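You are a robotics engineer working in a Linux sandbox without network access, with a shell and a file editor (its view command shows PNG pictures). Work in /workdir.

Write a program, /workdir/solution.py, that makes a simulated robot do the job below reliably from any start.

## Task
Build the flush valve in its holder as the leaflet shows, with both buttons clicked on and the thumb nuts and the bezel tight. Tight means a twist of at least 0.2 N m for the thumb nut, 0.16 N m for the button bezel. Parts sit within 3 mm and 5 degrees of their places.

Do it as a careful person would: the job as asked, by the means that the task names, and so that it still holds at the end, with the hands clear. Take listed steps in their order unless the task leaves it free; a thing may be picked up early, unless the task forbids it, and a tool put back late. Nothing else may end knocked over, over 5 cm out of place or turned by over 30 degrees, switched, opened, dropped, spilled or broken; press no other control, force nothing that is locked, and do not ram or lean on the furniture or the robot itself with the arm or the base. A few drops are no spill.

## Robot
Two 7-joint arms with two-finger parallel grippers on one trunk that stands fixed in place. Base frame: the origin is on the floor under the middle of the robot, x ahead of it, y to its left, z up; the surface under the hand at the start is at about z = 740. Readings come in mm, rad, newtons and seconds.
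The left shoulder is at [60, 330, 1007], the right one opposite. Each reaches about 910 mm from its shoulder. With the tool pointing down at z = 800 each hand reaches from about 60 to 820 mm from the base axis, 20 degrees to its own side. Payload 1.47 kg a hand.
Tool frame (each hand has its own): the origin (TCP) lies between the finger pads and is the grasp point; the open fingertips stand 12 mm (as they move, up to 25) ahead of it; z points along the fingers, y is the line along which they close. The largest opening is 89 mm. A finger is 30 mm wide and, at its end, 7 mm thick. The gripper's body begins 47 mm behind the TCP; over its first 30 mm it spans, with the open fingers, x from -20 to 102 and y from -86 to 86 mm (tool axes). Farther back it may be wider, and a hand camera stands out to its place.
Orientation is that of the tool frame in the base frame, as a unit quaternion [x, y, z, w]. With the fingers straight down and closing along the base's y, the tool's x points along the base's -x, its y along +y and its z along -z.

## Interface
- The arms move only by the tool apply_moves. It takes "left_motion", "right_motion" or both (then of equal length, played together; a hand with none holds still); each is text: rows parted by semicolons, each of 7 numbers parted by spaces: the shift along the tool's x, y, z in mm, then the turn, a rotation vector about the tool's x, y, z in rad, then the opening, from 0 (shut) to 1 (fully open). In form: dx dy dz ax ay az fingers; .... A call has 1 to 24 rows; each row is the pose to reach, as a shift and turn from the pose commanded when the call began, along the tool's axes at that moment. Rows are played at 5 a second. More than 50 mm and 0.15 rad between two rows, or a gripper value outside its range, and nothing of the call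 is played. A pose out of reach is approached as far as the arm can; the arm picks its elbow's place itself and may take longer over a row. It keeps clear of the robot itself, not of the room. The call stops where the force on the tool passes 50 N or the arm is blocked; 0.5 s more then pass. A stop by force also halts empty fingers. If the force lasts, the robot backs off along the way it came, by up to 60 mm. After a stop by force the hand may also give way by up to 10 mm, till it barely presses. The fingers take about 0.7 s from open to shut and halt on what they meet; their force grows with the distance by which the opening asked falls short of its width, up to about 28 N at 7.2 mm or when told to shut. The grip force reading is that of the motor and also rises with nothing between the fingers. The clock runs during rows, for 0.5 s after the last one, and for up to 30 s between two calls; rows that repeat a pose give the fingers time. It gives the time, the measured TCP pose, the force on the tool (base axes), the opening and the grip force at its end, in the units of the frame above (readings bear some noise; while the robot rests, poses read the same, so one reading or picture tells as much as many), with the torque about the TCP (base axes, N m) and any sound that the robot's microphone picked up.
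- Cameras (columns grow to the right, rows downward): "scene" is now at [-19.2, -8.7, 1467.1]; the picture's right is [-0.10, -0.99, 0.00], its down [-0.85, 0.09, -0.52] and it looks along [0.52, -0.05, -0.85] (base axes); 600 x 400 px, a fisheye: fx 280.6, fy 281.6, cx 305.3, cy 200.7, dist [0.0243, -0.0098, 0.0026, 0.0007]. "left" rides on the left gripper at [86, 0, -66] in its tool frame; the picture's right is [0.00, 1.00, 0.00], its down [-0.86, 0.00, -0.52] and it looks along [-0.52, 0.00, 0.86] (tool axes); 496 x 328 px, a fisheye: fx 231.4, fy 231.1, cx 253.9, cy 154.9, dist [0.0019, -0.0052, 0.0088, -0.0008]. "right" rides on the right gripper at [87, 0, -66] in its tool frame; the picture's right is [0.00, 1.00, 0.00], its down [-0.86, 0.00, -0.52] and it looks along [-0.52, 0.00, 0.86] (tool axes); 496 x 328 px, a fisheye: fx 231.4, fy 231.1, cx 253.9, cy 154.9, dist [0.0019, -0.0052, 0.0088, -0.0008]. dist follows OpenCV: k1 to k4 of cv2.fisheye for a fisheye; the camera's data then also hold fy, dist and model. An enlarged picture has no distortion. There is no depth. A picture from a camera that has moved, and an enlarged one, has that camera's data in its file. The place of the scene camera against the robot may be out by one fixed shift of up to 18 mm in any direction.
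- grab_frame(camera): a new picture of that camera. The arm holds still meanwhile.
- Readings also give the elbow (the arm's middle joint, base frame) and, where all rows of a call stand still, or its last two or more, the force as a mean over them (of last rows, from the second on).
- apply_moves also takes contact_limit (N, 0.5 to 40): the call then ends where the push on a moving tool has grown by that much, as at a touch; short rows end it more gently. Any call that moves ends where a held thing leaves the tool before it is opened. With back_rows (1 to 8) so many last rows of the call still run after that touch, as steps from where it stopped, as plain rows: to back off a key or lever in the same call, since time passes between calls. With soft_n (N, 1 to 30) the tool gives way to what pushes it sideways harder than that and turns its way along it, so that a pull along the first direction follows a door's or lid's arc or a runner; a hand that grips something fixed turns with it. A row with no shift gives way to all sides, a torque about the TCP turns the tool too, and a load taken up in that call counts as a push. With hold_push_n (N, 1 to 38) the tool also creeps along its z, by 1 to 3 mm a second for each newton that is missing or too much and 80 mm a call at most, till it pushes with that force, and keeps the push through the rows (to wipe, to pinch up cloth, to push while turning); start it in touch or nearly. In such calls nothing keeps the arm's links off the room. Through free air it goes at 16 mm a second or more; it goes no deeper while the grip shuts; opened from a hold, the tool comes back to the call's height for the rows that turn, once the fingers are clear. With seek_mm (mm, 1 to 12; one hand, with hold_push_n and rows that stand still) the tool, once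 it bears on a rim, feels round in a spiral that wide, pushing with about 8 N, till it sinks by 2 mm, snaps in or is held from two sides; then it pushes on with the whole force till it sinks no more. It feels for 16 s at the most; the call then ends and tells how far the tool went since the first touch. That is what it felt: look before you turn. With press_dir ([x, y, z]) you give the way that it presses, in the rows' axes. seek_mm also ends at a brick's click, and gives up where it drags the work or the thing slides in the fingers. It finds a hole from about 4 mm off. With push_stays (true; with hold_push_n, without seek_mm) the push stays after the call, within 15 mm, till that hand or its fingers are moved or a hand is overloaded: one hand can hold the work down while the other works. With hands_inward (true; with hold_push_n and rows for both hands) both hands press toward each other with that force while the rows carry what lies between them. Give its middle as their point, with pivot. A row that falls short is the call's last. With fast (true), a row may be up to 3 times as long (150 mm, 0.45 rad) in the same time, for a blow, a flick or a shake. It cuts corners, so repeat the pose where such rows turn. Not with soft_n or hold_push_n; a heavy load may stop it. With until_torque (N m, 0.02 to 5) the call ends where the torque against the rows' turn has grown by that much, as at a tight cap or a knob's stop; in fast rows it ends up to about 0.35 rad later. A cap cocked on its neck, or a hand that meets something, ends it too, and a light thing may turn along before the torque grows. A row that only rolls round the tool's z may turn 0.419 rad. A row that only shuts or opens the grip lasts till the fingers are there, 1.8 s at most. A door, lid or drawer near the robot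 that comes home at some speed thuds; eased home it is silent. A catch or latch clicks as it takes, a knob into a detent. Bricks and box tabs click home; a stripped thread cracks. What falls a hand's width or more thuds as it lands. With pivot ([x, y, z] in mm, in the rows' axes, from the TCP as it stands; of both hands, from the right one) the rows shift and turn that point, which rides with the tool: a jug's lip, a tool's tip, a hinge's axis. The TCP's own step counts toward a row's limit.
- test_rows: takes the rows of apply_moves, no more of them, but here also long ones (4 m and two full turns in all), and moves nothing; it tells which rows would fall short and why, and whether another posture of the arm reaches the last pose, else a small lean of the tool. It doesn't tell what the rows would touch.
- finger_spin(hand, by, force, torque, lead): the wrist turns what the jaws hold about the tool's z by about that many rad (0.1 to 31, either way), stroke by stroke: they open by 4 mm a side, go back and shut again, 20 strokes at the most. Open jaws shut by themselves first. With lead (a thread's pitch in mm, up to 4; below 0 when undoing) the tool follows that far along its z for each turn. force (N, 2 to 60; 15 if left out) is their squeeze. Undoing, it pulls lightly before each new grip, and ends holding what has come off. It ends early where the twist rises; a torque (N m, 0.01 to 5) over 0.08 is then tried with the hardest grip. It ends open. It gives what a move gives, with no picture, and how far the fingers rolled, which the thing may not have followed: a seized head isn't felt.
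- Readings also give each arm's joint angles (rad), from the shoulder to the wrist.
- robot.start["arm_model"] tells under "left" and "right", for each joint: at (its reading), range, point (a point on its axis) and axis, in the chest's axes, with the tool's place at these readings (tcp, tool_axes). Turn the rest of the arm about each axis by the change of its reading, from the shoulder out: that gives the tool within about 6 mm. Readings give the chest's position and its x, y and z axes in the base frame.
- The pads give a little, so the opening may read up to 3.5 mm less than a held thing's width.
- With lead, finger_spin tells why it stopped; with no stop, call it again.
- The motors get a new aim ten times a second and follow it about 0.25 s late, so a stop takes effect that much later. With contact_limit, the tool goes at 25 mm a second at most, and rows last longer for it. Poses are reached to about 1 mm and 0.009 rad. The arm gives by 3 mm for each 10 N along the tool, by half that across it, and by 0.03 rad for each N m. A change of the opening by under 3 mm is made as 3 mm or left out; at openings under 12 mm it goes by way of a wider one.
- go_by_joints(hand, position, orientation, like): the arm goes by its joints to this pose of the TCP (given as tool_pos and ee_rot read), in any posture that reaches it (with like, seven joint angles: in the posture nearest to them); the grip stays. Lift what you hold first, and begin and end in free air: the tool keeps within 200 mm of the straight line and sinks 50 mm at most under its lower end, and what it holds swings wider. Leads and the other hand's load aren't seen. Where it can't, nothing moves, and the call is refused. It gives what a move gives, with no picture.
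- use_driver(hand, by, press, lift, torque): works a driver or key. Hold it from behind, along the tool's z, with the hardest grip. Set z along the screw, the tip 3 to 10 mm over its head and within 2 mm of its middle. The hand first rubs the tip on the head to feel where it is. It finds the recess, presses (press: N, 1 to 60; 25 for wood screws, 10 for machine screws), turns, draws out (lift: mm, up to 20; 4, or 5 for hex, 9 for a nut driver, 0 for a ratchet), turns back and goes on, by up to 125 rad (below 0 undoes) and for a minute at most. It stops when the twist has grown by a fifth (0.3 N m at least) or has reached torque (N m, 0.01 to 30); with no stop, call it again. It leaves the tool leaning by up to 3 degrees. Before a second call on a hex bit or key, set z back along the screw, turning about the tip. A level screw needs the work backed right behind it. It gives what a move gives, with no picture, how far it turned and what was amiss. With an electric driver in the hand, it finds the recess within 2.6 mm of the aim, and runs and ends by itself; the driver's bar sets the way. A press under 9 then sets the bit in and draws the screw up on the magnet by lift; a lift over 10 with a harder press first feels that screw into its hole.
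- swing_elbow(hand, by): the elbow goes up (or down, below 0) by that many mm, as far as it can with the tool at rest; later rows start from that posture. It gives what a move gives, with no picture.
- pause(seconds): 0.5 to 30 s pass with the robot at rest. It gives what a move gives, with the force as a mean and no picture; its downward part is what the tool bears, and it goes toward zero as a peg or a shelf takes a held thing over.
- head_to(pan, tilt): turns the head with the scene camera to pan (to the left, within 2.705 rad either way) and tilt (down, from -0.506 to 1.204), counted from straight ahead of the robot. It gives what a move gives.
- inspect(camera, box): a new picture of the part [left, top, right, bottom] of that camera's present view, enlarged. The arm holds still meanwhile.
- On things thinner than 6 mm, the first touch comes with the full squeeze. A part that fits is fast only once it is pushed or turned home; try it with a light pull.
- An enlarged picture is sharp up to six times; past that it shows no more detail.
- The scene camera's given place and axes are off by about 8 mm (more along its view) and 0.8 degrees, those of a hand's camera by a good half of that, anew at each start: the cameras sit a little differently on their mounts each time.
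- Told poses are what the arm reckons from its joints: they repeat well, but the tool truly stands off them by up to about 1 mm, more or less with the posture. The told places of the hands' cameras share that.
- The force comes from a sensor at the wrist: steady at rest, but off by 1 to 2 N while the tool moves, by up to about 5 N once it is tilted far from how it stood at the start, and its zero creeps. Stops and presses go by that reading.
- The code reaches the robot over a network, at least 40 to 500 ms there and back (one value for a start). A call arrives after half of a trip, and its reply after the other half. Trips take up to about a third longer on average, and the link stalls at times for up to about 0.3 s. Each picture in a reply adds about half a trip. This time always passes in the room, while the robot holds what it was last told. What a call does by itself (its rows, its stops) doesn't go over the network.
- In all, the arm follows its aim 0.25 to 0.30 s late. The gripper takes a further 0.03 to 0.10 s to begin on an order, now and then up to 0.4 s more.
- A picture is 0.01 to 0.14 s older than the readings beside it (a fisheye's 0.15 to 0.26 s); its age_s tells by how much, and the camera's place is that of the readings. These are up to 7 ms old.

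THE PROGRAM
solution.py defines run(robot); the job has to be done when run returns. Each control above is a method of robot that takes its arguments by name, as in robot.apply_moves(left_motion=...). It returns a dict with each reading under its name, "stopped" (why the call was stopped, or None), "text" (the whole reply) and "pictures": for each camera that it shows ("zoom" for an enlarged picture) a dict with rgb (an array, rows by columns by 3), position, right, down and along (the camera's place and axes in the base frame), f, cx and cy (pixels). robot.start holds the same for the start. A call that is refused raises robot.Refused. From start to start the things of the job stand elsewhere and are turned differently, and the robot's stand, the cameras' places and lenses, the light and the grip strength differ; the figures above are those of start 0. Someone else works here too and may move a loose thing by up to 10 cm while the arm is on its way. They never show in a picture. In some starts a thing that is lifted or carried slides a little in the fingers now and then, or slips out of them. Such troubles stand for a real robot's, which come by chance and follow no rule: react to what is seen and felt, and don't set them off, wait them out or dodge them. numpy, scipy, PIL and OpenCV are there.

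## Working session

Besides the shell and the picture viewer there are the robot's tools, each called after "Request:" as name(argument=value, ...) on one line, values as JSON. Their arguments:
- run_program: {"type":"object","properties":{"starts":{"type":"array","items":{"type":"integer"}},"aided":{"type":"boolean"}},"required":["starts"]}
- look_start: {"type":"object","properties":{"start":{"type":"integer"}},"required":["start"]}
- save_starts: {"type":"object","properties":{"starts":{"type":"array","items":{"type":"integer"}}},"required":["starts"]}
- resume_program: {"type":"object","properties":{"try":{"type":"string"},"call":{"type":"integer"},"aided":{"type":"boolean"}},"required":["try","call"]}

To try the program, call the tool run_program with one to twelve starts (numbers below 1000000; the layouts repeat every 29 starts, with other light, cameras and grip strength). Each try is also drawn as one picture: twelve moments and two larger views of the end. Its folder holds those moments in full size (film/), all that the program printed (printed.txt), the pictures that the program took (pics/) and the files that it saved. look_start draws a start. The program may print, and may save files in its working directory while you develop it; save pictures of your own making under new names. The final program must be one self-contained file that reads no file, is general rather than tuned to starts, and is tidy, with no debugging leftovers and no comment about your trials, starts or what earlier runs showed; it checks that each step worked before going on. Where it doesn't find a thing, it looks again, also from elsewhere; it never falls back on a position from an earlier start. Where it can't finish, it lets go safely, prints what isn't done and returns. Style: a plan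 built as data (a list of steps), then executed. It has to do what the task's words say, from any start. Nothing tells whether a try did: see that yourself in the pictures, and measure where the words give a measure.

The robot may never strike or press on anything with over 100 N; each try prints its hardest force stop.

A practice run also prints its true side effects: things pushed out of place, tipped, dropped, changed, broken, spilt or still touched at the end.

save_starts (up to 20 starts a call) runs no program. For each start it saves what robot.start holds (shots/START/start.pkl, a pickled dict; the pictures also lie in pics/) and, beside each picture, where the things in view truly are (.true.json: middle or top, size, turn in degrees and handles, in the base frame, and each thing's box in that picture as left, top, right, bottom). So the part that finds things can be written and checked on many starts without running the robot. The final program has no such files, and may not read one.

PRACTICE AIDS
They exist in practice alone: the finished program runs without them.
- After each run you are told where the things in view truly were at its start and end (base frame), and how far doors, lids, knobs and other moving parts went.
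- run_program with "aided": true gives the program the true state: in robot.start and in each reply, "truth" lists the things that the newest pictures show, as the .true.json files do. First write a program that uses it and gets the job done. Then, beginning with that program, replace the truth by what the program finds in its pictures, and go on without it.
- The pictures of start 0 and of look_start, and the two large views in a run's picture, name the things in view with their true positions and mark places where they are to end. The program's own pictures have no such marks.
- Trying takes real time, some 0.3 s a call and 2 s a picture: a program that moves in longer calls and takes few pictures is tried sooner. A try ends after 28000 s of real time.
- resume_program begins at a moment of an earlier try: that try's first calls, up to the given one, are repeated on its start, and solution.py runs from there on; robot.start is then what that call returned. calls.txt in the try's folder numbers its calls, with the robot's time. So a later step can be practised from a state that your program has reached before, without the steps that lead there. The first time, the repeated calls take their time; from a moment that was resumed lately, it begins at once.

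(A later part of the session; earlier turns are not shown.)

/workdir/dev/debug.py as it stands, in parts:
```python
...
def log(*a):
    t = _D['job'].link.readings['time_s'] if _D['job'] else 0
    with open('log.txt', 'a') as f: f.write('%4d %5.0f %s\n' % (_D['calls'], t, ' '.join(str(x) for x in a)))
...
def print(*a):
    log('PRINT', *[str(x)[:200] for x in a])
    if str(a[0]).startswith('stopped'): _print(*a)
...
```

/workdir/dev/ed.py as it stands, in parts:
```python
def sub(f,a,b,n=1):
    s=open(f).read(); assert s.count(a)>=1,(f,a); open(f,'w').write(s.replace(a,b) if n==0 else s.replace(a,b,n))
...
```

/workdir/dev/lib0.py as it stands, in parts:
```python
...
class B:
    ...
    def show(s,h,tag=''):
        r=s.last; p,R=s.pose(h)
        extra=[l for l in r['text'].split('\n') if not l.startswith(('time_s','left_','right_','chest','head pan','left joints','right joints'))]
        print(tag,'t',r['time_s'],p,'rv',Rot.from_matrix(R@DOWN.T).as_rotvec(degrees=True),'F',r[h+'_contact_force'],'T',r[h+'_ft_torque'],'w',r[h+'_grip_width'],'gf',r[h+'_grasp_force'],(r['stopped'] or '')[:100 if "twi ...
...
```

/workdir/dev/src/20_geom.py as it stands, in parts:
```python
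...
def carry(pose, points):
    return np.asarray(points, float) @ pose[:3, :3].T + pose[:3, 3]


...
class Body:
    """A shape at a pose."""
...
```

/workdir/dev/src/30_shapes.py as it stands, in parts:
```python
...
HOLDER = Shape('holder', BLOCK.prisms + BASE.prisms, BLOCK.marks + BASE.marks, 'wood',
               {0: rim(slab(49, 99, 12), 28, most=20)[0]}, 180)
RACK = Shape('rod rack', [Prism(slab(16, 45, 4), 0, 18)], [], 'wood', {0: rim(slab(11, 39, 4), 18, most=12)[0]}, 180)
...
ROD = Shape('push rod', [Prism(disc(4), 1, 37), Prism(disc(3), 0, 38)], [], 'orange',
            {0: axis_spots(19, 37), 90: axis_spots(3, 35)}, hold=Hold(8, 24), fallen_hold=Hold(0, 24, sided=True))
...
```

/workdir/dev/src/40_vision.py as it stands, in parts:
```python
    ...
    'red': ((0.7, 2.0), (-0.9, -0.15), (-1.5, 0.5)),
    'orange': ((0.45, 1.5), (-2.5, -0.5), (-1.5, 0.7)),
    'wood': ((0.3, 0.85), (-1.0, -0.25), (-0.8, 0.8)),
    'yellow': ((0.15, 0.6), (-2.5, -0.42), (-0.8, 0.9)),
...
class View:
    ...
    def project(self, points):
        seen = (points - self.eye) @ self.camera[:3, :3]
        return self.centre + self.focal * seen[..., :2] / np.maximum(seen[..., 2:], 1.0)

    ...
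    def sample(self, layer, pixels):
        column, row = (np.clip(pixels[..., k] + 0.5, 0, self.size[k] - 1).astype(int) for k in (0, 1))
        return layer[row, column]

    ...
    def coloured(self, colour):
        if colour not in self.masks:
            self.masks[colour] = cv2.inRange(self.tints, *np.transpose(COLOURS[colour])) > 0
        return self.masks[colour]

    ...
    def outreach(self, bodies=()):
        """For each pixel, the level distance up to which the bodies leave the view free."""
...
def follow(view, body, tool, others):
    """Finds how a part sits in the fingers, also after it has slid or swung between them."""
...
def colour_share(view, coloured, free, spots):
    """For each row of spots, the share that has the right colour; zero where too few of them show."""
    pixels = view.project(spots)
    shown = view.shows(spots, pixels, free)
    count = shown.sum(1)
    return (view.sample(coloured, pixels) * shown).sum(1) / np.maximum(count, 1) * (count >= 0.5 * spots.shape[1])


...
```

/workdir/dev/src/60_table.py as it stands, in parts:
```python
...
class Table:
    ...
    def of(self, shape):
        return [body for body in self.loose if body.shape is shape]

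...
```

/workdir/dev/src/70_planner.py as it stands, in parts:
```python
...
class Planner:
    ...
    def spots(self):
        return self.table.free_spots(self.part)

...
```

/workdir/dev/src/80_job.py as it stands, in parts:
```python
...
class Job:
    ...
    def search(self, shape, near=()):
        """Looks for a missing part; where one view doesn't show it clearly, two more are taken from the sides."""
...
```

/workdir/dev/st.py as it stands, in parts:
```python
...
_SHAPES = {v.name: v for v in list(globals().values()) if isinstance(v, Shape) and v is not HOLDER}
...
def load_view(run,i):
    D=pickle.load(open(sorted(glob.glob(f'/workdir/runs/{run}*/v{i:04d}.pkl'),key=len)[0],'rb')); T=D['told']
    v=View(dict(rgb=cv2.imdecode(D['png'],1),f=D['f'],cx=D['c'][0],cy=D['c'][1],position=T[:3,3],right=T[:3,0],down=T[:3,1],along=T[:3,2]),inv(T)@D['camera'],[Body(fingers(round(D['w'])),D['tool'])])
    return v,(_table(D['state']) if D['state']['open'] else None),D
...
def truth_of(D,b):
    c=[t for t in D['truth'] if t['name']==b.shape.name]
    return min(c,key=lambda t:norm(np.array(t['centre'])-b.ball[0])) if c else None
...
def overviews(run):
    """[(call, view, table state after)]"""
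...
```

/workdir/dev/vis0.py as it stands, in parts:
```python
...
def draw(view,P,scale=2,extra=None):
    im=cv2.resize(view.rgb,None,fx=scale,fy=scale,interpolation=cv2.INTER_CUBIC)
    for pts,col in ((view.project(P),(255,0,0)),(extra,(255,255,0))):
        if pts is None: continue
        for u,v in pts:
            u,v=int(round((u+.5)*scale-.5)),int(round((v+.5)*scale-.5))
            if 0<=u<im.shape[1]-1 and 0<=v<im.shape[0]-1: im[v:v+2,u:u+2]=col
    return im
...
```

```bash
cd /workdir; cat dev/st.py; echo ------; cat dev/ed.py; echo -----; cat dev/env.py; echo ----; ls dev; ls -d /workdir/*/ | head; ls runs 2>/dev/null | tail -30
```

```text
exec(open('/workdir/dev/env.py').read())
import pickle
_SHAPES = {v.name: v for v in list(globals().values()) if isinstance(v, Shape) and v is not HOLDER}
_src=open('/workdir/dev/debug.py').read(); exec(_src[_src.index('def _table(S):'):_src.index('_RESUME = None')])
class FakeLink:
    def __init__(s,n=0): s.readings=pickle.load(open(f'/workdir/shots/{n}/start.pkl','rb'))
def load_state(run,i):
    S=pickle.load(open(sorted(glob.glob(f'/workdir/runs/{run}*/state{i:02d}.pkl'),key=len)[0],'rb')); L=FakeLink()
    return _table(S),[Arm(L,'left'),Arm(L,'right')],S
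def load_view(run,i):
    D=pickle.load(open(sorted(glob.glob(f'/workdir/runs/{run}*/v{i:04d}.pkl'),key=len)[0],'rb')); T=D['told']
    v=View(dict(rgb=cv2.imdecode(D['png'],1),f=D['f'],cx=D['c'][0],cy=D['c'][1],position=T[:3,3],right=T[:3,0],down=T[:3,1],along=T[:3,2]),inv(T)@D['camera'],[Body(fingers(round(D['w'])),D['tool'])])
    return v,(_table(D['state']) if D['state']['open'] else None),D
import re
def cases(kind,name='',runs=('03','04','05')):
    out=[]
    for d in sorted(sum((glob.glob(f'/workdir/runs/{r}*/') for r in runs),[])):
        for l in open(d+'log.txt'):
            if l[11:].strip().startswith(kind+' ') and name in l and glob.glob(d+'v%04d.pkl'%int(l[:4])): r=d.split('/')[-2]; out.append((r,int(l[:4]),l))
    return out
def truth_of(D,b):
    c=[t for t in D['truth'] if t['name']==b.shape.name]
    return min(c,key=lambda t:norm(np.array(t['centre'])-b.ball[0])) if c else None
import json
def overviews(run):
    """[(call, view, table state after)]"""
    d=glob.glob(f'/workdir/runs/{run}/')[0]; tiles=[]
    for f in sorted(glob.glob(d+'pics/*_zoom.json'),key=lambda f:int(f.split('/')[-1].split('_')[0])):
        j=json.load(open(f))
        if j['position'][2]>1350: tiles.append((f,j))
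    calls=[int(l[:4]) for l in open(d+'log.txt') if l[11:].startswith('survey')]
    out=[]
    for k,c in enumerate(calls):
        if len(tiles)<6*k+6: break
        vs=sorted(int(f[-8:-4]) for f in glob.glob(d+'v*.pkl')); n=min([v for v in vs if v>c] or [vs[-1]])
        D=pickle.load(open(d+'v%04d.pkl'%n,'rb'))
        v=View(mosaic([dict(j,rgb=cv2.imread(f[:-4]+'png')[...,::-1].copy()) for f,j in tiles[6*k:6*k+6]]),D['state']['head'])
        out.append((c,v,_table(D['state'])))
    return out
def true_body(t):
    s=_SHAPES[t['name']]
    return t
def exam_case(run,n):
    ns=[k for k in sorted(int(f[-8:-4]) for f in glob.glob(f'/workdir/runs/{run}/v*.pkl')) if k<=n][-3:]
    L=[load_view(run,k) for k in ns]; return [l[0] for l in L],L[-1][1],L[-1][2]
------
def sub(f,a,b,n=1):
    s=open(f).read(); assert s.count(a)>=1,(f,a); open(f,'w').write(s.replace(a,b) if n==0 else s.replace(a,b,n))
def between(f,a,b,new):
    s=open(f).read(); i=s.index(a); j=s.index(b,i+1) if b else len(s); open(f,'w').write(s[:i]+new+s[j:])
R='/workdir/dev/src/'
G,S,GR,V,A,T,PL,J,P=[R+n+'.py' for n in ('20_geom','30_shapes','35_gripper','40_vision','50_arm','60_table','70_planner','80_job','90_plan')]; D='/workdir/dev/debug.py'
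-----
import glob,sys,time
sys.path.insert(0,'/workdir/dev')
for _f in sorted(glob.glob('/workdir/dev/src/*.py')): exec(compile(open(_f).read(),_f,'exec'))
np.set_printoptions(precision=2,suppress=True,linewidth=170)
def draw(view,bodies,scale=1.0,others=(),col=(255,0,255),im=None):
    if im is None: im=cv2.resize(view.rgb,None,fx=scale,fy=scale,interpolation=cv2.INTER_CUBIC)
    for b in bodies:
        P,_=b.edges(view.eye,[*view.screens,*[o for o in others if o is not b]])
        for u,v in (view.project(P)+.5)*scale-.5:
            u,v=int(round(u)),int(round(v))
            if 0<=u<im.shape[1]-1 and 0<=v<im.shape[0]-1: im[v:v+1+(scale>1.5),u:u+1+(scale>1.5)]=col
    return im
def show(ims,cols=None,size=None,name='/tmp/t.png'):
    if size: ims=[cv2.resize(i,None,fx=size/max(i.shape[:2]),fy=size/max(i.shape[:2]),interpolation=cv2.INTER_AREA) for i in ims]
    H=max(i.shape[0] for i in ims); W=max(i.shape[1] for i in ims); cols=cols or len(ims)
    ims=[np.pad(i,((0,H-i.shape[0]),(0,W-i.shape[1]),(0,0))) for i in ims]
    while len(ims)%cols: ims.append(ims[0]*0)
    cv2.imwrite(name,np.vstack([np.hstack(ims[i:i+cols]) for i in range(0,len(ims),cols)])[...,::-1])
def quat_pose(p,R):
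    T=shift(*p); T[:3,:3]=R; return T
def yaw_of(T): return np.degrees(np.arctan2(T[1,0],T[0,0]))
STARTS=(1,2,3,5,7,9,10,12,13,16,17,18)
def all_truth(D):
    T={}
    for d in D:
        for t in d['truth']: T[(t['name'],tuple(t['centre']))]=t
    return list(T.values())
def holder_xy(T): return np.mean([t['centre'][:2] for t in T if 'rod' in t['name']],0)+[30,285]
----
build.py
cal.pkl
data.py
debug.py
e1.py
e10.py
e11.py
e12.py
e13.py
e14.py
e15.py
e16.py
e2.py
e3.py
e4.py
e5.py
e6.py
e7.py
e8.py
e9.py
ed.py
env.py
layouts.py
lib0.py
lib1.py
odd.sh
pic.py
slides.py
sm.py
src
st.py
t_fall.py
t_plan.py
t_survey.py
tile.py
tune.py
vis0.py
x1.py
x2.py
x_drop.py
/workdir/dev/
/workdir/pics/
/workdir/runs/
/workdir/shots/
/workdir/start0/
040_start13
040_start14
040_start15
040_start16
040_start2
040_start6
040_start7
041_start1
041_start11
041_start17
041_start18
041_start19
041_start3
041_start4
041_start5
041_start8
041_start9
042_start1
043_start1
043_start11
043_start12
043_start15
043_start17
043_start18
043_start19
043_start3
043_start4
043_start5
043_start8
043_start9
```

```bash
cd /workdir; cat dev/debug.py; echo ------; cat dev/x_drop.py; echo -----; cat dev/t_fall.py
```

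```text
# ======================= development only =======================
import time as _time, pickle as _pickle, base64 as _b64, traceback as _tb, zlib as _zlib
np.set_printoptions(precision=1, suppress=True, linewidth=200)
_D = dict(job=None, calls=0, t0=_time.time(), truth=[], pic=0, view=None, step='')
def log(*a):
    t = _D['job'].link.readings['time_s'] if _D['job'] else 0
    with open('log.txt', 'a') as f: f.write('%4d %5.0f %s\n' % (_D['calls'], t, ' '.join(str(x) for x in a)))
_print = print
def print(*a):
    log('PRINT', *[str(x)[:200] for x in a])
    if str(a[0]).startswith('stopped'): _print(*a)
def _pz(P): return '%s h%.0f t%.1f' % (P[:3, 3], heading_of(P), tilt_of(P))
def _true(b):
    c = [t for t in _D['truth'] if t['name'] == b.shape.name]
    if not c: return ''
    t = min(c, key=lambda t: norm(np.array(t['centre']) - b.ball[0]))
    return 'truth %s y%s t%s z%s' % (t['centre'], t['yaw'], t['tilt'], t['foot_top_z'][0])
def _bd(b): return '%s %s rot%s r%.2f' % (b.shape.name, b.origin, untwist(b.pose)[3:], b.rating)
def _save(view, bodies, tag, others=()):
    im = view.rgb.copy()
    for b in bodies:
        for u, v in np.int32(np.rint(view.project(b.edges(view.eye, [*view.screens, *[o for o in others if o is not b]])[0]))):
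            if 0 <= u < im.shape[1] and 0 <= v < im.shape[0]: im[v, u] = (255, 0, 255); im[v, min(u + 1, im.shape[1] - 1)] = (255, 0, 255)
    cv2.imwrite('d%04d_%s.jpg' % (_D['calls'], tag.replace(' ', '_')), im[..., ::-1], [1, 88])
def _wrap(cls, name):
    def deco(f):
        old = getattr(cls, name); setattr(cls, name, lambda self, *a, **k: f(old, self, *a, **k))
    return deco
@_wrap(Link, 'call')
def _(old, s, c, **k):
    _D['calls'] += 1
    if _time.time() - _D['t0'] > _D.get('cap', 4200): raise RuntimeError('dev time cap')
    try: r = old(s, c, **k)
    except Trouble as e: log('   REFUSED', c, e); raise
    if r.get('truth'): _D['truth'] = r['truth']
    side = k.get('hand') or ('left' if 'left_motion' in k else 'right')
    opts = {a: b for a, b in k.items() if 'motion' not in a}
    odd = [l for l in r['text'].split('\n') if l.startswith(('heard', 'fingers rolled', 'strokes', 'seek', 'felt', 'since')) or 'reach' in l and 'every row' not in l or 'short' in l]
    if c in ('apply_moves', 'finger_spin', 'test_rows') and (r['stopped'] or odd or k.get('hold_push_n', 0) > 1):
        log('   ', c, opts, '|', r.get(side + '_tool_pos'), 'F', r.get(side + '_contact_force'), 'w', r.get(side + '_grip_width'), (r['stopped'] or '').replace('the force on the tool changed by as much as was asked; the commanded pose now lies on the row', 'TOUCH')[:40 if 'contact_limit' in k else 200], [o[:150] for o in odd])
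    return r
@_wrap(Arm, 'play')
def _(old, s, poses, **k):
    try: return old(s, poses, **k)
    finally:
        R = s.link.readings
        with open('moves.txt', 'a') as f: f.write('%4d %s n%d aim %s got %s F%s w%.1f/%.1f %s\n' % (_D['calls'], s.side[0], len(poses), _pz(poses[-1]), _pz(s.pose), R[s.side + '_contact_force'], s.opening, s.asked, str(k or '') + str(s.joints)))
@_wrap(Arm, 'view')
def _(old, s, *a):
    v = old(s, *a); _D['view'] = v
    with open('v%04d.pkl' % _D['calls'], 'wb') as f:
        _pickle.dump(dict(png=cv2.imencode('.png', v.rgb)[1], told=v.told, camera=v.camera, f=v.focal, c=v.centre, tool=s.pose, w=s.opening, state=_state(), truth=_D['truth']), f)
    return v
@_wrap(Job, 'find_holder')
def _(old, s, v):
    old(s, v); log('holder', s.table.frame[:3, 3], attitude(s.table.frame), [untwist(a.camera_error) for a in s.arms], untwist(s.head_error))
@_wrap(Job, 'survey')
def _(old, s, v, *a, **k):
    old(s, v, *a, **k); _save(v, s.table.things(), 'survey', s.table.things())
    log('survey', [(b.shape.name, int(b.origin[0]), int(b.origin[1]), round(b.rating, 2)) for b in s.table.loose if b.rating < 0.6], 'missing', [x.name for x in s.table.needed if s.table.missing(x)])
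@_wrap(Job, 'search')
def _(old, s, shape, *a): log('SEARCH', shape.name); return old(s, shape, *a)
@_wrap(Job, 'choose')
def _(old, s, part, *a, **k):
    t = _time.time(); m = _D['move'] = old(s, part, *a, **k)
    if m is None: log('PRINT no move', part.shape.name); return m
    log('  choose', m.grip.arm.side, _pz(m.grip.tool), 'w%.0f/%.0f' % (m.grip.width, m.grip.opening), '->', _pz(m.release), 'cost %.1f' % m.cost, 'FINAL' if m.final else 'STOP', '%.1fs' % (_time.time() - t)); return m
@_wrap(Job, 'take')
def _(old, s, part, g): log('TAKE', '%s%.0f%s' % (g.arm.side[0].upper(), tilt_of(g.tool), '' if _D['move'].final else '>')); return old(s, part, g)
@_wrap(Table, 'clues')
def _(old, s, v, shape):
    r = old(s, v, shape); _save(v, s.things(), 'survey', s.things()); log('survey clues', [p[:2] for p in r]); return r
@_wrap(Table, 'examine')
def _(old, s, vs, shape, place):
    n = len(s.loose); old(s, vs, shape, place); r = s.loose[n:]; _save(vs[0], r, 'examine', s.things())
    log('PRINT examine', *(['%s t%.0f r%.2f' % (b.middle, attitude(b.pose)[1], b.rating) for b in r] or ['none', place])); r and log('  ', _true(r[0]))
@_wrap(Table, 'refresh')
def _(old, s, v, wanted=None):
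    _D['quiet'] = True; r = old(s, v, wanted); _D['quiet'] = False
    _save(v, s.things(), 'refresh', s.things()); log('  refresh', _bd(r) + ' ' + _true(r) if r else None); return r
@_wrap(Table, 'spot')
def _(old, s, v, b, *a, **k):
    r = old(s, v, b, *a, **k)
    if not _D.get('quiet'): _save(v, [r or b], 'spot'); log('  spot', _bd(r) if r else None)
    return r
_weigh_up = Job.weigh_up
def _w(arm, v):
    before = arm.held; ok = _weigh_up(arm, v); r = arm.held; r.rating = v.support(r); _save(v, [r], 'held')
    d = np.r_[arm.pose[:3, :3].T @ (r.middle - before.middle), arm.pose[:3, :3].T @ untwist(r.pose @ inv(before.pose))[3:]]
    log('  held', _bd(r), 'd', d, _true(r)); return ok
Job.weigh_up = staticmethod(_w)
@_wrap(Job, 'sight')
def _(old, s, v, host, point, held):
    r = old(s, v, host, point, held); b = Body(host.shape, r @ host.place); o = [*s.table.things(s.table.built[host]), held]
    _save(v, [b, held], 'sight', o); log('  sight', host.shape.name, carry(r, carry(inv(s.table.frame), point)) - point, 'yaw %.1f sup %.2f' % (attitude(r)[0], v.support(b, o))); return r
@_wrap(Job, 'check_seat')
def _(old, s, step, arm=None):
    r = old(s, step, arm); b = s.table.built.get(step) or step.body(s.table.frame); _save(_D['view'], [b], 'seat', s.table.things())
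    log('  seat', None if r is None else round(r, 1), _bd(b), _true(b)); return r
@_wrap(Job, 'push_down')
def _(old, s, *a):
    r = old(s, *a); log('PRINT felt:', None if r is None else round(r, 1)); return r
@_wrap(Fit, 'slide_on')
def _(old, s, arm, goal, *a, **k):
    e = arm.held.origin - goal[:3, 3]; r = old(s, arm, goal, *a, **k)
    log('  slide', r, 'err', e, 'bottom', arm.held.origin, 'F', arm.link.readings[arm.side + '_contact_force']); return r
_SHAPES = {v.name: v for v in list(globals().values()) if isinstance(v, Shape) and v is not HOLDER}
def _state():
    j = _D['job']; t = j.table; plan = [FOOTING] + make_plan(); P = lambda b: (b.shape.name, b.pose, b.rating)
    return dict(block=t.block and t.block.pose, built=[(plan.index(k), b.pose) for k, b in t.built.items()], loose=[P(b) for b in t.loose],
                clutter=[c.shape.prisms[0].polygon for c in t.clutter], open=None if t.open is None else (np.packbits(t.open), t.open.shape), needed={k.name: v for k, v in t.needed.items()},
                head=j.head_error, model={a.side: a.model for a in j.arms}, index=_D.get('index'),
                arms=[dict(mount=a.mount, camera_error=a.camera_error, asked=a.asked, gripped=a.gripped, load=a.load and P(a.load), lens=dict(a.lens, rgb=a.lens['rgb'].shape)) for a in j.arms])
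def _table(S):
    t = Table(Counter({_SHAPES[k]: v for k, v in S['needed'].items()})); plan = [FOOTING] + make_plan()
    def B(n, p, r=0): b = Body(_SHAPES[n], p); b.rating = r; return b
    t.block = Body(BLOCK, S['block']); t.built = {plan[i]: Body(plan[i].shape, p) for i, p in S['built']}; t.loose = [B(*x) for x in S['loose']]
    t.clutter = [Body(Shape('clutter', [Prism(p, 0, 270)]), shift(z=TABLE)) for p in S['clutter']]
    t.open = np.unpackbits(S['open'][0])[:np.prod(S['open'][1])].reshape(S['open'][1]) > 0
    return t
_RESUME = None
_STOP = None
_carry_out, _run, _make_plan, _Job = carry_out, run, make_plan, Job.__init__
def _init(self, robot, needed):
    if _RESUME:
        S = _pickle.loads(_zlib.decompress(_b64.b64decode(_RESUME))); _D['skip'] = S['index']; _D['calls'] = S['calls']
        robot.start['arm_model'] = S['model']; robot.start['pictures'] = {k: dict(a['lens'], rgb=np.zeros(a['lens']['rgb'])) for k, a in zip(('left', 'right'), S['arms'])}
    _Job(self, robot, needed); _D['job'] = self
    if _RESUME:
        self.table = _table(S); self.head_error = S['head']; self.table.backdrop = type('B', (), dict(tints=0))
        for a, d in zip(self.arms, S['arms']): a.mount, a.camera_error, a.asked = d['mount'], d['camera_error'], d['asked']
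Job.__init__ = _init
def carry_out(job, step):
    _D['index'] = _D.get('index', -1) + 1
    if _D['index'] < _D.get('skip', 0): return
    if isinstance(step, StandBack): log('STEP 99', step.name); return _carry_out(job, step)
    if _STOP is not None and _D['index'] == _STOP: raise GiveUp('(dev stop)')
    job.link.call('pause', seconds=0.5)
    log('STEP', _D['index'], step.name, 'real %.0f' % (_time.time() - _D['t0']))
    _pickle.dump(dict(_state(), calls=_D['calls']), open('state%02d.pkl' % _D['index'], 'wb'))
    return _carry_out(job, step)
def run(robot):
    try: _run(robot)
    except Exception: log(_tb.format_exc()); _print(_tb.format_exc()[-500:])
    log('END real %.0f' % (_time.time() - _D['t0']))
------

# ---- practice only: lets parts fall on the way, to exercise the recovery
_rng = np.random.default_rng(int(_time.time() * 1e6) % 2 ** 32)
_D['cap'] = 3300
_X = dict(armed=False, at=None, share=0.7, near=0.0, tighten=False, only=None)
_X['skip'] = range(11, 30) if _rng.random() < 0.45 else (2, 3, 4, 5, 6, 7, 13)
_X['spare'] = (8, 9) if 2 in _X['skip'] else ()
@_wrap(Job, 'travel')
def _(old, s, arm, goal, *a):
    if _X['armed'] and arm.load:
        _X['armed'] = False; _X['at'] = _rng.uniform(0, min(apart(arm.pose, goal), _X['near'] or 1e9)); _X['goal'] = goal
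    return old(s, arm, goal, *a)
@_wrap(Arm, 'play')
def _(old, s, poses, **k):
    if _X['at'] is not None and s.load:
        hit = [i for i, p in enumerate(poses[:22]) if apart(p, _X['goal']) <= _X['at'] + 5]
        if hit:
            _X['at'] = None; name = s.load.shape.name; i = hit[0]; key = s.side + '_motion'
            first = s.rows(poses[:i])[key]; s.asked = s.gripped + 9; rest = s.rows(poses[i:i + 2])[key]
            s.link.call('apply_moves', **{key: first + '; ' + rest if i else rest}); s.aim = s.pose; where = s.held; s.load = None
            s.link.call('pause', seconds=3); T = []
            for cam in ('scene', s.side): T += s.link.call('grab_frame', camera=cam).get('truth') or []
            tb = _D['job'].table; T = [t for t in T if t['name'] == name and all(norm(b.ball[0] - t['centre']) > 8 for b in tb.things() if b.shape.name == name)]
            o = tb.frame[:3, 3]; f = lambda p: ','.join('%d' % x for x in np.array(p) - o)
            log('DROP', name.split()[-1], f(where.middle), '->', *(['%s t%d' % (f(t['centre']), t['tilt']) for t in T[-1:]] or ['?']))
            raise Slip(f'the {name} has slipped out of the fingers')
    return old(s, poses, **k)
_carry_out2 = carry_out
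def carry_out(job, step):
    if _D.get('index', -1) + 1 in _X['skip'] and not isinstance(step, StandBack) or isinstance(step, Tighten) and not _X['tighten'] or isinstance(step, Fit) and step.host not in job.table.built or isinstance(step, Click) and step.fit not in job.table.built:
        _D['index'] += 1; return
    _X['at'] = None
    _X['armed'] = isinstance(step, Fit) and _D['index'] + 1 not in _X['spare'] and _rng.random() < _X['share'] and (not _X['only'] or step.shape in _X['only'])
    try: _carry_out2(job, step)
    except GiveUp as e:
        log('PRINT GIVEUP', e)
        if not isinstance(step, Fit) or step.shape in (SPACER, BRIDGE, ROD): raise
        if _D['index'] < 8: _X['skip'] = (2, 3, 4, 5, 6, 7, 13)
        job.recover(); job.table.needed[step.shape] -= job.table.missing(step.shape) > 0
-----
# offline planner check for fallen parts
exec(open('/workdir/dev/t_plan.py').read().split("if __name__=='__main__':\n  for")[0])
rng=np.random.default_rng(int(sys.argv[1]))
def solve2(arms,tb,part,st):
    s=''
    for k in range(7):
        m=first(lambda P:P.options(st),arms,tb,part)
        if m is None: s+='NONE'; break
        s+=tag(m,part)
        if m.final: break
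        yaw,tilt=attitude(m.goal); new=part.moved(shift(*part.moved(m.goal).middle[:2],TABLE)@part.shape.resting(yaw,part.shape.rest_near(tilt))); s+='>%d:%d '%(tilt_of(m.release),tilt); tb.swap(part,new); part=new
    tb.swap(part); return s
arms,plan,tb,C=setup(int(sys.argv[1])); seen=set()
for st in plan:
    if not isinstance(st,Fit): continue
    tb.swap(tb.next_for(st))
    for tilt in st.shape.rests if st.shape not in seen and (len(sys.argv)<3 or sys.argv[2] in st.shape.name) else ():
        if not tilt: continue
        while 1:
            part=Body(st.shape,shift(*C+rng.uniform(-170,170,2),TABLE)@st.shape.resting(rng.uniform(0,360),tilt))
            if clearance(carry(part.pose,part.shape.skin),tb.obstacles())>12: break
        tb.loose.append(part); t0=time.time(); print(st.shape.name[:12],tilt,np.int32(part.middle[:2]-C),solve2(arms,tb,part,st),'%.0fs'%(time.time()-t0),flush=True)
    seen.add(st.shape); tb.built[st]=Body(st.shape,tb.frame@st.place@shift(z=-st.sinks))
```

```bash
cd /workdir; cp -r dev/src /tmp/src_043; cat > /tmp/e.py <<'E'
exec(open('/workdir/dev/ed.py').read())
sub(V,"'orange': ((0.45, 1.5)","'orange': ((0.55, 1.5)")
sub(V,"'wood': ((0.3, 0.85)","'wood': ((0.27, 0.62)")
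E
cat > /tmp/c.py <<'E'
exec(open('/workdir/dev/st.py').read())
# colour statistics for wood (holder, rack) and rods across many runs, hand + head views
import random
W=[];O=[]
for d in sorted(glob.glob('/workdir/runs/04[013]*/')):
    r=d.split('/')[-2]
    try: ov=overviews(r)[:1]
    except Exception as e: ov=[]
    row=[r]
    for c,v,tb in ov:
        for b in [tb.block]+tb.of(RACK)+tb.of(ROD):
            sp=carry(b.pose,HOLDER.rests[0]) if b is tb.block else b.spots
            t=v.sample(v.tints,v.project(sp))[:,0]; row.append('%s %.2f/%.2f/%.2f'%(b.shape.name[:6],*np.percentile(t,[20,50,80])))
    print(*row)
E
python /tmp/c.py
```

```text
040_start0 holder 0.40/0.42/0.43 rod ra 0.43/0.47/0.50 push r 0.76/0.83/0.85 push r 0.77/0.85/0.86
040_start10 holder 0.33/0.41/0.43 rod ra 0.41/0.45/0.49 push r 0.74/0.81/0.82 push r 0.73/0.82/0.83
040_start12 holder 0.38/0.42/0.45 rod ra 0.27/0.44/0.49 push r 0.79/0.85/0.85
040_start13 holder 0.38/0.40/0.42 rod ra 0.42/0.46/0.49 push r 0.76/0.82/0.83 push r 0.76/0.84/0.85
040_start14 holder 0.38/0.42/0.44 rod ra 0.43/0.48/0.50 push r 0.79/0.83/0.84 push r 0.79/0.83/0.85
040_start15 holder 0.37/0.40/0.42 rod ra 0.41/0.47/0.48 push r 0.74/0.81/0.82 push r 0.74/0.81/0.82
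040_start16 holder 0.39/0.42/0.44 rod ra 0.44/0.50/0.51 push r 0.78/0.80/0.82 push r 0.79/0.82/0.83
040_start2 holder 0.38/0.41/0.44 rod ra 0.42/0.47/0.50 push r 0.80/0.84/0.86 push r 0.80/0.83/0.84
040_start6 holder 0.37/0.41/0.42 rod ra 0.42/0.46/0.49 push r 0.77/0.82/0.84 push r 0.75/0.83/0.84
040_start7 holder 0.37/0.40/0.42 rod ra 0.41/0.44/0.49 push r 0.77/0.83/0.84 push r 0.80/0.85/0.86
041_start1 holder 0.39/0.41/0.43 rod ra 0.42/0.49/0.50 push r 0.80/0.82/0.83 push r 0.80/0.83/0.84
041_start11 holder 0.32/0.40/0.42 rod ra 0.42/0.48/0.49 push r 0.78/0.84/0.85 push r 0.78/0.80/0.82
041_start17 holder 0.30/0.38/0.42 rod ra 0.40/0.45/0.49 push r 0.62/0.83/0.83 push r 0.63/0.79/0.81
041_start18 holder 0.41/0.43/0.45 rod ra 0.44/0.50/0.51 push r 0.81/0.84/0.86 push r 0.81/0.85/0.86
041_start19 holder 0.38/0.42/0.44 rod ra 0.43/0.46/0.49 push r 0.78/0.83/0.86 push r 0.79/0.86/0.87
041_start3 holder 0.39/0.41/0.43 rod ra 0.42/0.49/0.50 push r 0.77/0.82/0.83 push r 0.78/0.82/0.83
041_start4 holder 0.39/0.41/0.44 rod ra 0.44/0.50/0.51 push r 0.77/0.83/0.85 push r 0.78/0.84/0.85
041_start5 holder 0.40/0.42/0.44 rod ra 0.44/0.50/0.51 push r 0.80/0.84/0.85 push r 0.79/0.83/0.84
041_start8 holder 0.39/0.42/0.44 rod ra 0.43/0.49/0.51 push r 0.77/0.83/0.84 push r 0.77/0.82/0.84
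041_start9 holder 0.39/0.41/0.43 rod ra 0.43/0.49/0.50 push r 0.80/0.84/0.85 push r 0.79/0.82/0.83
043_start1 holder 0.39/0.41/0.43 rod ra 0.42/0.49/0.50 push r 0.80/0.82/0.83 push r 0.80/0.83/0.84
043_start11 holder 0.32/0.40/0.42 rod ra 0.42/0.48/0.49 push r 0.78/0.84/0.85 push r 0.78/0.80/0.82
043_start12 holder 0.39/0.42/0.45 rod ra 0.29/0.45/0.49 push r 0.78/0.85/0.86
043_start15 holder 0.37/0.40/0.42 rod ra 0.41/0.47/0.48 push r 0.75/0.81/0.82 push r 0.73/0.81/0.82
043_start17 holder 0.30/0.37/0.41 rod ra 0.40/0.45/0.49 push r 0.61/0.80/0.81 push r 0.61/0.81/0.82
043_start18 holder 0.41/0.43/0.45 rod ra 0.44/0.50/0.51 push r 0.81/0.84/0.86 push r 0.80/0.85/0.86
043_start19 holder 0.38/0.42/0.44 rod ra 0.43/0.46/0.49 push r 0.78/0.83/0.86 push r 0.79/0.86/0.87
043_start3 holder 0.39/0.41/0.43 rod ra 0.42/0.49/0.50 push r 0.77/0.82/0.83 push r 0.78/0.82/0.83
043_start4 holder 0.39/0.41/0.44 rod ra 0.44/0.50/0.51 push r 0.79/0.83/0.84 push r 0.77/0.85/0.86
043_start5 holder 0.40/0.42/0.44 rod ra 0.43/0.50/0.51 push r 0.80/0.84/0.85 push r 0.80/0.83/0.83
043_start8
043_start9 holder 0.40/0.42/0.43 rod ra 0.42/0.49/0.50 push r 0.79/0.84/0.85 push r 0.80/0.83/0.84
```

```bash
cd /workdir; sed -i 's/0.27, 0.62/0.3, 0.64/' /tmp/e.py; python /tmp/e.py; grep -h "  held" runs/04*/log.txt | wc -l; for d in runs/03[5-9]* runs/04*; do grep -H "  held" $d/log.txt; done | python3 -c "
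import sys,re
for l in sys.stdin:
    m=re.search(r' r([\d.]+) d \[(.*?)\]',l)
    if not m: continue
    d=[float(x) for x in m.group(2).split()]
    if max(map(abs,d[:3]))>4 or max(map(abs,d[3:]))>5 or float(m.group(1))<0.55: print(l[5:].replace('/log.txt','').strip()[:230])
" | cut -c1-220 | tail -50
```

```text
591
040_start12:1127  2342   held button bezel [582.   -7.  923.3] rot[-11.6  15.9 -14.7] r0.78 d [-10.9  -0.1  11.    0.2 -19.6  -0.1] truth [593.0, -1.0, 951.0] y-58.0 t179 z934.0
040_start16: 648  1297   held push rod [581.8 116.2 926.3] rot[ 6.   5.4 30. ] r0.68 d [-10.9  -2.9  14.6   3.2  -7.5  -0.1] truth [595.0, 112.0, 960.0] y-59.0 t2 z941.0
040_start16: 652  1301   held push rod [607.4 110.  925.2] rot[-12.1 -17.1  30.6] r0.88 d [  8.2  -0.9 -10.9  -1.8  20.5  -0.2] truth [603.0, 112.0, 948.0] y-59.0 t7 z928.0
040_start16: 822  1537   held small flush button [435.2  41.6 809. ] rot[-6.4  6.8 88.5] r0.95 d [-3.2 -0.3  4.2  0.1  8.5  1.2] truth [436.0, 39.0, 823.0] y-96.0 t1 z810.0
040_start7: 649  1382   held small flush button [485.2 -57.  809.1] rot[ -8.6   3.8 121. ] r0.94 d [-0.5  0.1  1.8  0.1  7.7 -1.1] truth [486.0, -57.0, 823.0] y-60.0 t2 z810.0
041_start4: 896  1148   held push rod [ 564.9 -214.5  813. ] rot[   8.     3.3 -135. ] r0.92 d [-0.1 -0.7  0.8 -0.1  6.8  0.1] truth [564.0, -216.0, 832.0] y12.0 t178 z813.0
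043_start11:1594  2692   held push rod [594.5  44.4 913.4] rot[   2.8    6.1 -135.3] r0.94 d [ 3.6 -0.1 -2.1 -0.2  5.1  0. ] truth [594.0, 40.0, 931.0] y5.0 t179 z912.0
043_start12: 585   989   held push rod [ 567.2 -267.7  815.8] rot[ -8.6  -0.5 179.6] r0.98 d [-0.4  0.1  0.2  0.4  5.3 -0.1] truth [566.0, -268.0, 834.0] y-45.0 t180 z815.0
043_start15: 308   605   held push rod [ 340.1 -128.9  813.8] rot[18.3 90.4 17.7] r1.00 d [ -2.3  -0.5   2.   -1.5 -22.6   0.7] truth [359.0, -130.0, 815.0] y-94.0 t89 z808.0
043_start15: 372   726   held push rod [ 515.6 -215.9  815.5] rot[   8.1    3.5 -135.1] r0.98 d [-0.4  0.6  0.5  0.4  6.9 -0.1] truth [514.0, -217.0, 834.0] y35.0 t180 z815.0
043_start4: 549   883   held push rod [ 433.1 -106.6  813.9] rot[ 0.1 92.3 -0.6] r0.98 d [-9.2  0.1  1.6 -0.2 -2.6  0.3] truth [455.0, -107.0, 815.0] y89.0 t89 z810.0
043_start4: 696  1063   held push rod [ 566.7 -215.2  815.2] rot[-10.5   0.3 179.6] r0.92 d [ 0.2 -0.4 -0.  -0.2  6.6  0. ] truth [565.0, -216.0, 833.0] y104.0 t1 z814.0
043_start4: 807  1201   held large flush button [404.9 107.7 820. ] rot[-43.5  83.5  51.1] r0.95 d [ 0.4 -0.4 -0.6 -0.   5.1 -0.5] truth [410.0, 119.0, 822.0] y150.0 t90 z809.0
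043_start9: 748  1707   held push rod [ 666.8 -117.2  815.9] rot[ -6.3   3.4 120. ] r0.95 d [-0.4 -0.3  0.1  0.1  5.8  0. ] truth [666.0, -115.0, 834.0] y165.0 t179 z815.0
043_start9: 948  2062   held push rod [695.4 138.1 901.2] rot[-11.3 -20.  -90.6] r0.90 d [-9.4  0.1  9.5  0.4 20.8  0.1] truth [696.0, 137.0, 932.0] y87.0 t179 z912.0grep: runs/035_start5/log.txt: No such file or directory
grep: runs/036_start5/log.txt: No such file or directory
grep: runs/037_start5/log.txt: No such file or directory
grep: runs/042_start1/log.txt: No such file or directory
```

```bash
cd /workdir; cat > /tmp/c.py <<'E'
exec(open('/workdir/dev/st.py').read())
def held_case(r,n):
    v,tb,D=load_view(r,n)
    L=[a['load'] for a in D['state']['arms'] if a['load']][0]
    return v,tb,D,Body(_SHAPES[L[0]],D['tool']@L[1])
ims=[]
for r,n in (('040_start16',648),('040_start16',652),('043_start9',948),('043_start15',308)):
    v,tb,D,b=held_case(r,n)
    f=follow(v,b,D['tool'],())
    print(r,n,b.middle,f.middle,f.rating,truth_of(D,f)['centre'],colour_share(v,v.coloured('orange'),v.outreach(),f.spots[None]))
    im=draw(v,[b],col=(0,255,0)); ims.append(draw(v,[f],im=im))
show(ims,2,520)
E
python /tmp/c.py; grep -B12 -A8 "^ 648" runs/040_start16/log.txt | cut -c1-200
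```

```text
040_start16 648 [593.82 109.19 959.74] [583.99 114.74 945.16] 0.680848240852356 [595.0, 112.0, 960.0] [1.]
040_start16 652 [594.26 112.6  931.12] [601.05 112.28 943.  ] 0.8784493207931519 [603.0, 112.0, 948.0] [0.75]
043_start9 948 [695.17 138.02 930.6 ] [693.69 144.53 919.  ] 0.9038820862770081 [696.0, 137.0, 932.0] [0.25]
043_start15 308 [ 358.6  -131.18  815.18] [ 359.11 -128.92  813.21] 1.0 [359.0, -130.0, 815.0] [0.25]
 619  1248     finger_spin {'hand': 'right', 'by': 12.6, 'lead': 1.25, 'torque': 0.3} | [594.4, 26.8, 914.6] F [-0.6, 1.5, -0.1] w 38.3 the twist at the wrist rose to the torque asked for ['fingers ro
 621  1261     finger_spin {'hand': 'right', 'by': 12.6, 'lead': 1.25, 'torque': 0.3} | [595.9, 28.2, 913.7] F [-0.5, 1.6, -0.1] w 38.3 the twist at the wrist rose to the torque asked for ['fingers ro
 624  1263   seat -7.4 thumb nut [594.8  28.4 885.1] rot[-0.6 -0.4 -0.2] r0.98 truth [595.0, 28.0, 892.0] y-100.0 t0 z885.0
 624  1263 PRINT done: tighten the thumb nut
 625  1265 STEP 15 put a push rod into the bridge real 1909
 626  1265     test_rows {} | None F None w None  ['left hand would fall short: row 2, 3, 4, 5, 6, 7, 8, 9 (row 2: the arm would meet the other arm; short by 63.0 mm and 0.105 rad; no clear posture re
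 628  1270   choose left [ 564.1 -165.7  792.8] h-45 t0.0 w8/22 -> [595.3 112.3 938.3] h-15 t0.0 cost 3.2 FINAL 3.7s
 631  1276   refresh push rod [ 562.2 -170.7  744. ] rot[ 0. -0.  0.] r0.50 truth [564.0, -168.0, 763.0] y-90.0 t9 z744.0
 632  1276   choose left [ 562.2 -170.7  792.8] h-45 t0.0 w8/22 -> [595.3 112.3 938.3] h-15 t0.0 cost 3.4 FINAL 1.2s
 632  1276 TAKE L0
 636  1281   spot push rod [ 562.1 -169.7  744. ] rot[ 0. -0.  0.] r0.74
 640  1286   spot push rod [ 562.1 -169.6  744. ] rot[ 0. -0.  0.] r0.81
 648  1297   held push rod [581.8 116.2 926.3] rot[ 6.   5.4 30. ] r0.68 d [-10.9  -2.9  14.6   3.2  -7.5  -0.1] truth [595.0, 112.0, 960.0] y-59.0 t2 z941.0
 648  1297   sight valve bridge [-0.4  0.4  0.2] yaw 0.0 sup 0.95
 652  1301   held push rod [607.4 110.  925.2] rot[-12.1 -17.1  30.6] r0.88 d [  8.2  -0.9 -10.9  -1.8  20.5  -0.2] truth [603.0, 112.0, 948.0] y-59.0 t7 z928.0
 652  1301   sight valve bridge [-0.5  0.5  0.2] yaw 0.1 sup 0.95
 655  1307     apply_moves {'contact_limit': 5} | [605.2, 110.0, 947.8] F [-0.1, 0.1, 0.9] w 7.6 stopped in row 10 (left hand): TOUCH's l []
 655  1307   slide True err [ 0.3 -0.2 -0.1] bottom [595.  112.5 896.7] F [-0.1, 0.1, 0.9]
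 659  1310   seat 1.0 push rod [595.4 112.9 889. ] rot[ 0.1  0.2 -0.2] r1.00 truth [595.0, 113.0, 907.0] y-59.0 t0 z888.0
 659  1310 PRINT done: put a push rod into the bridge
 660  1312 STEP 16 put a push rod into the bridge real 1954
 661  1312   choose left [ 562.9 -210.2  792.4] h-75 t15.0 w8/22 -> [594.3  91.8 937.9] h-75 t15.0 cost 6.9 FINAL 0.7s
```

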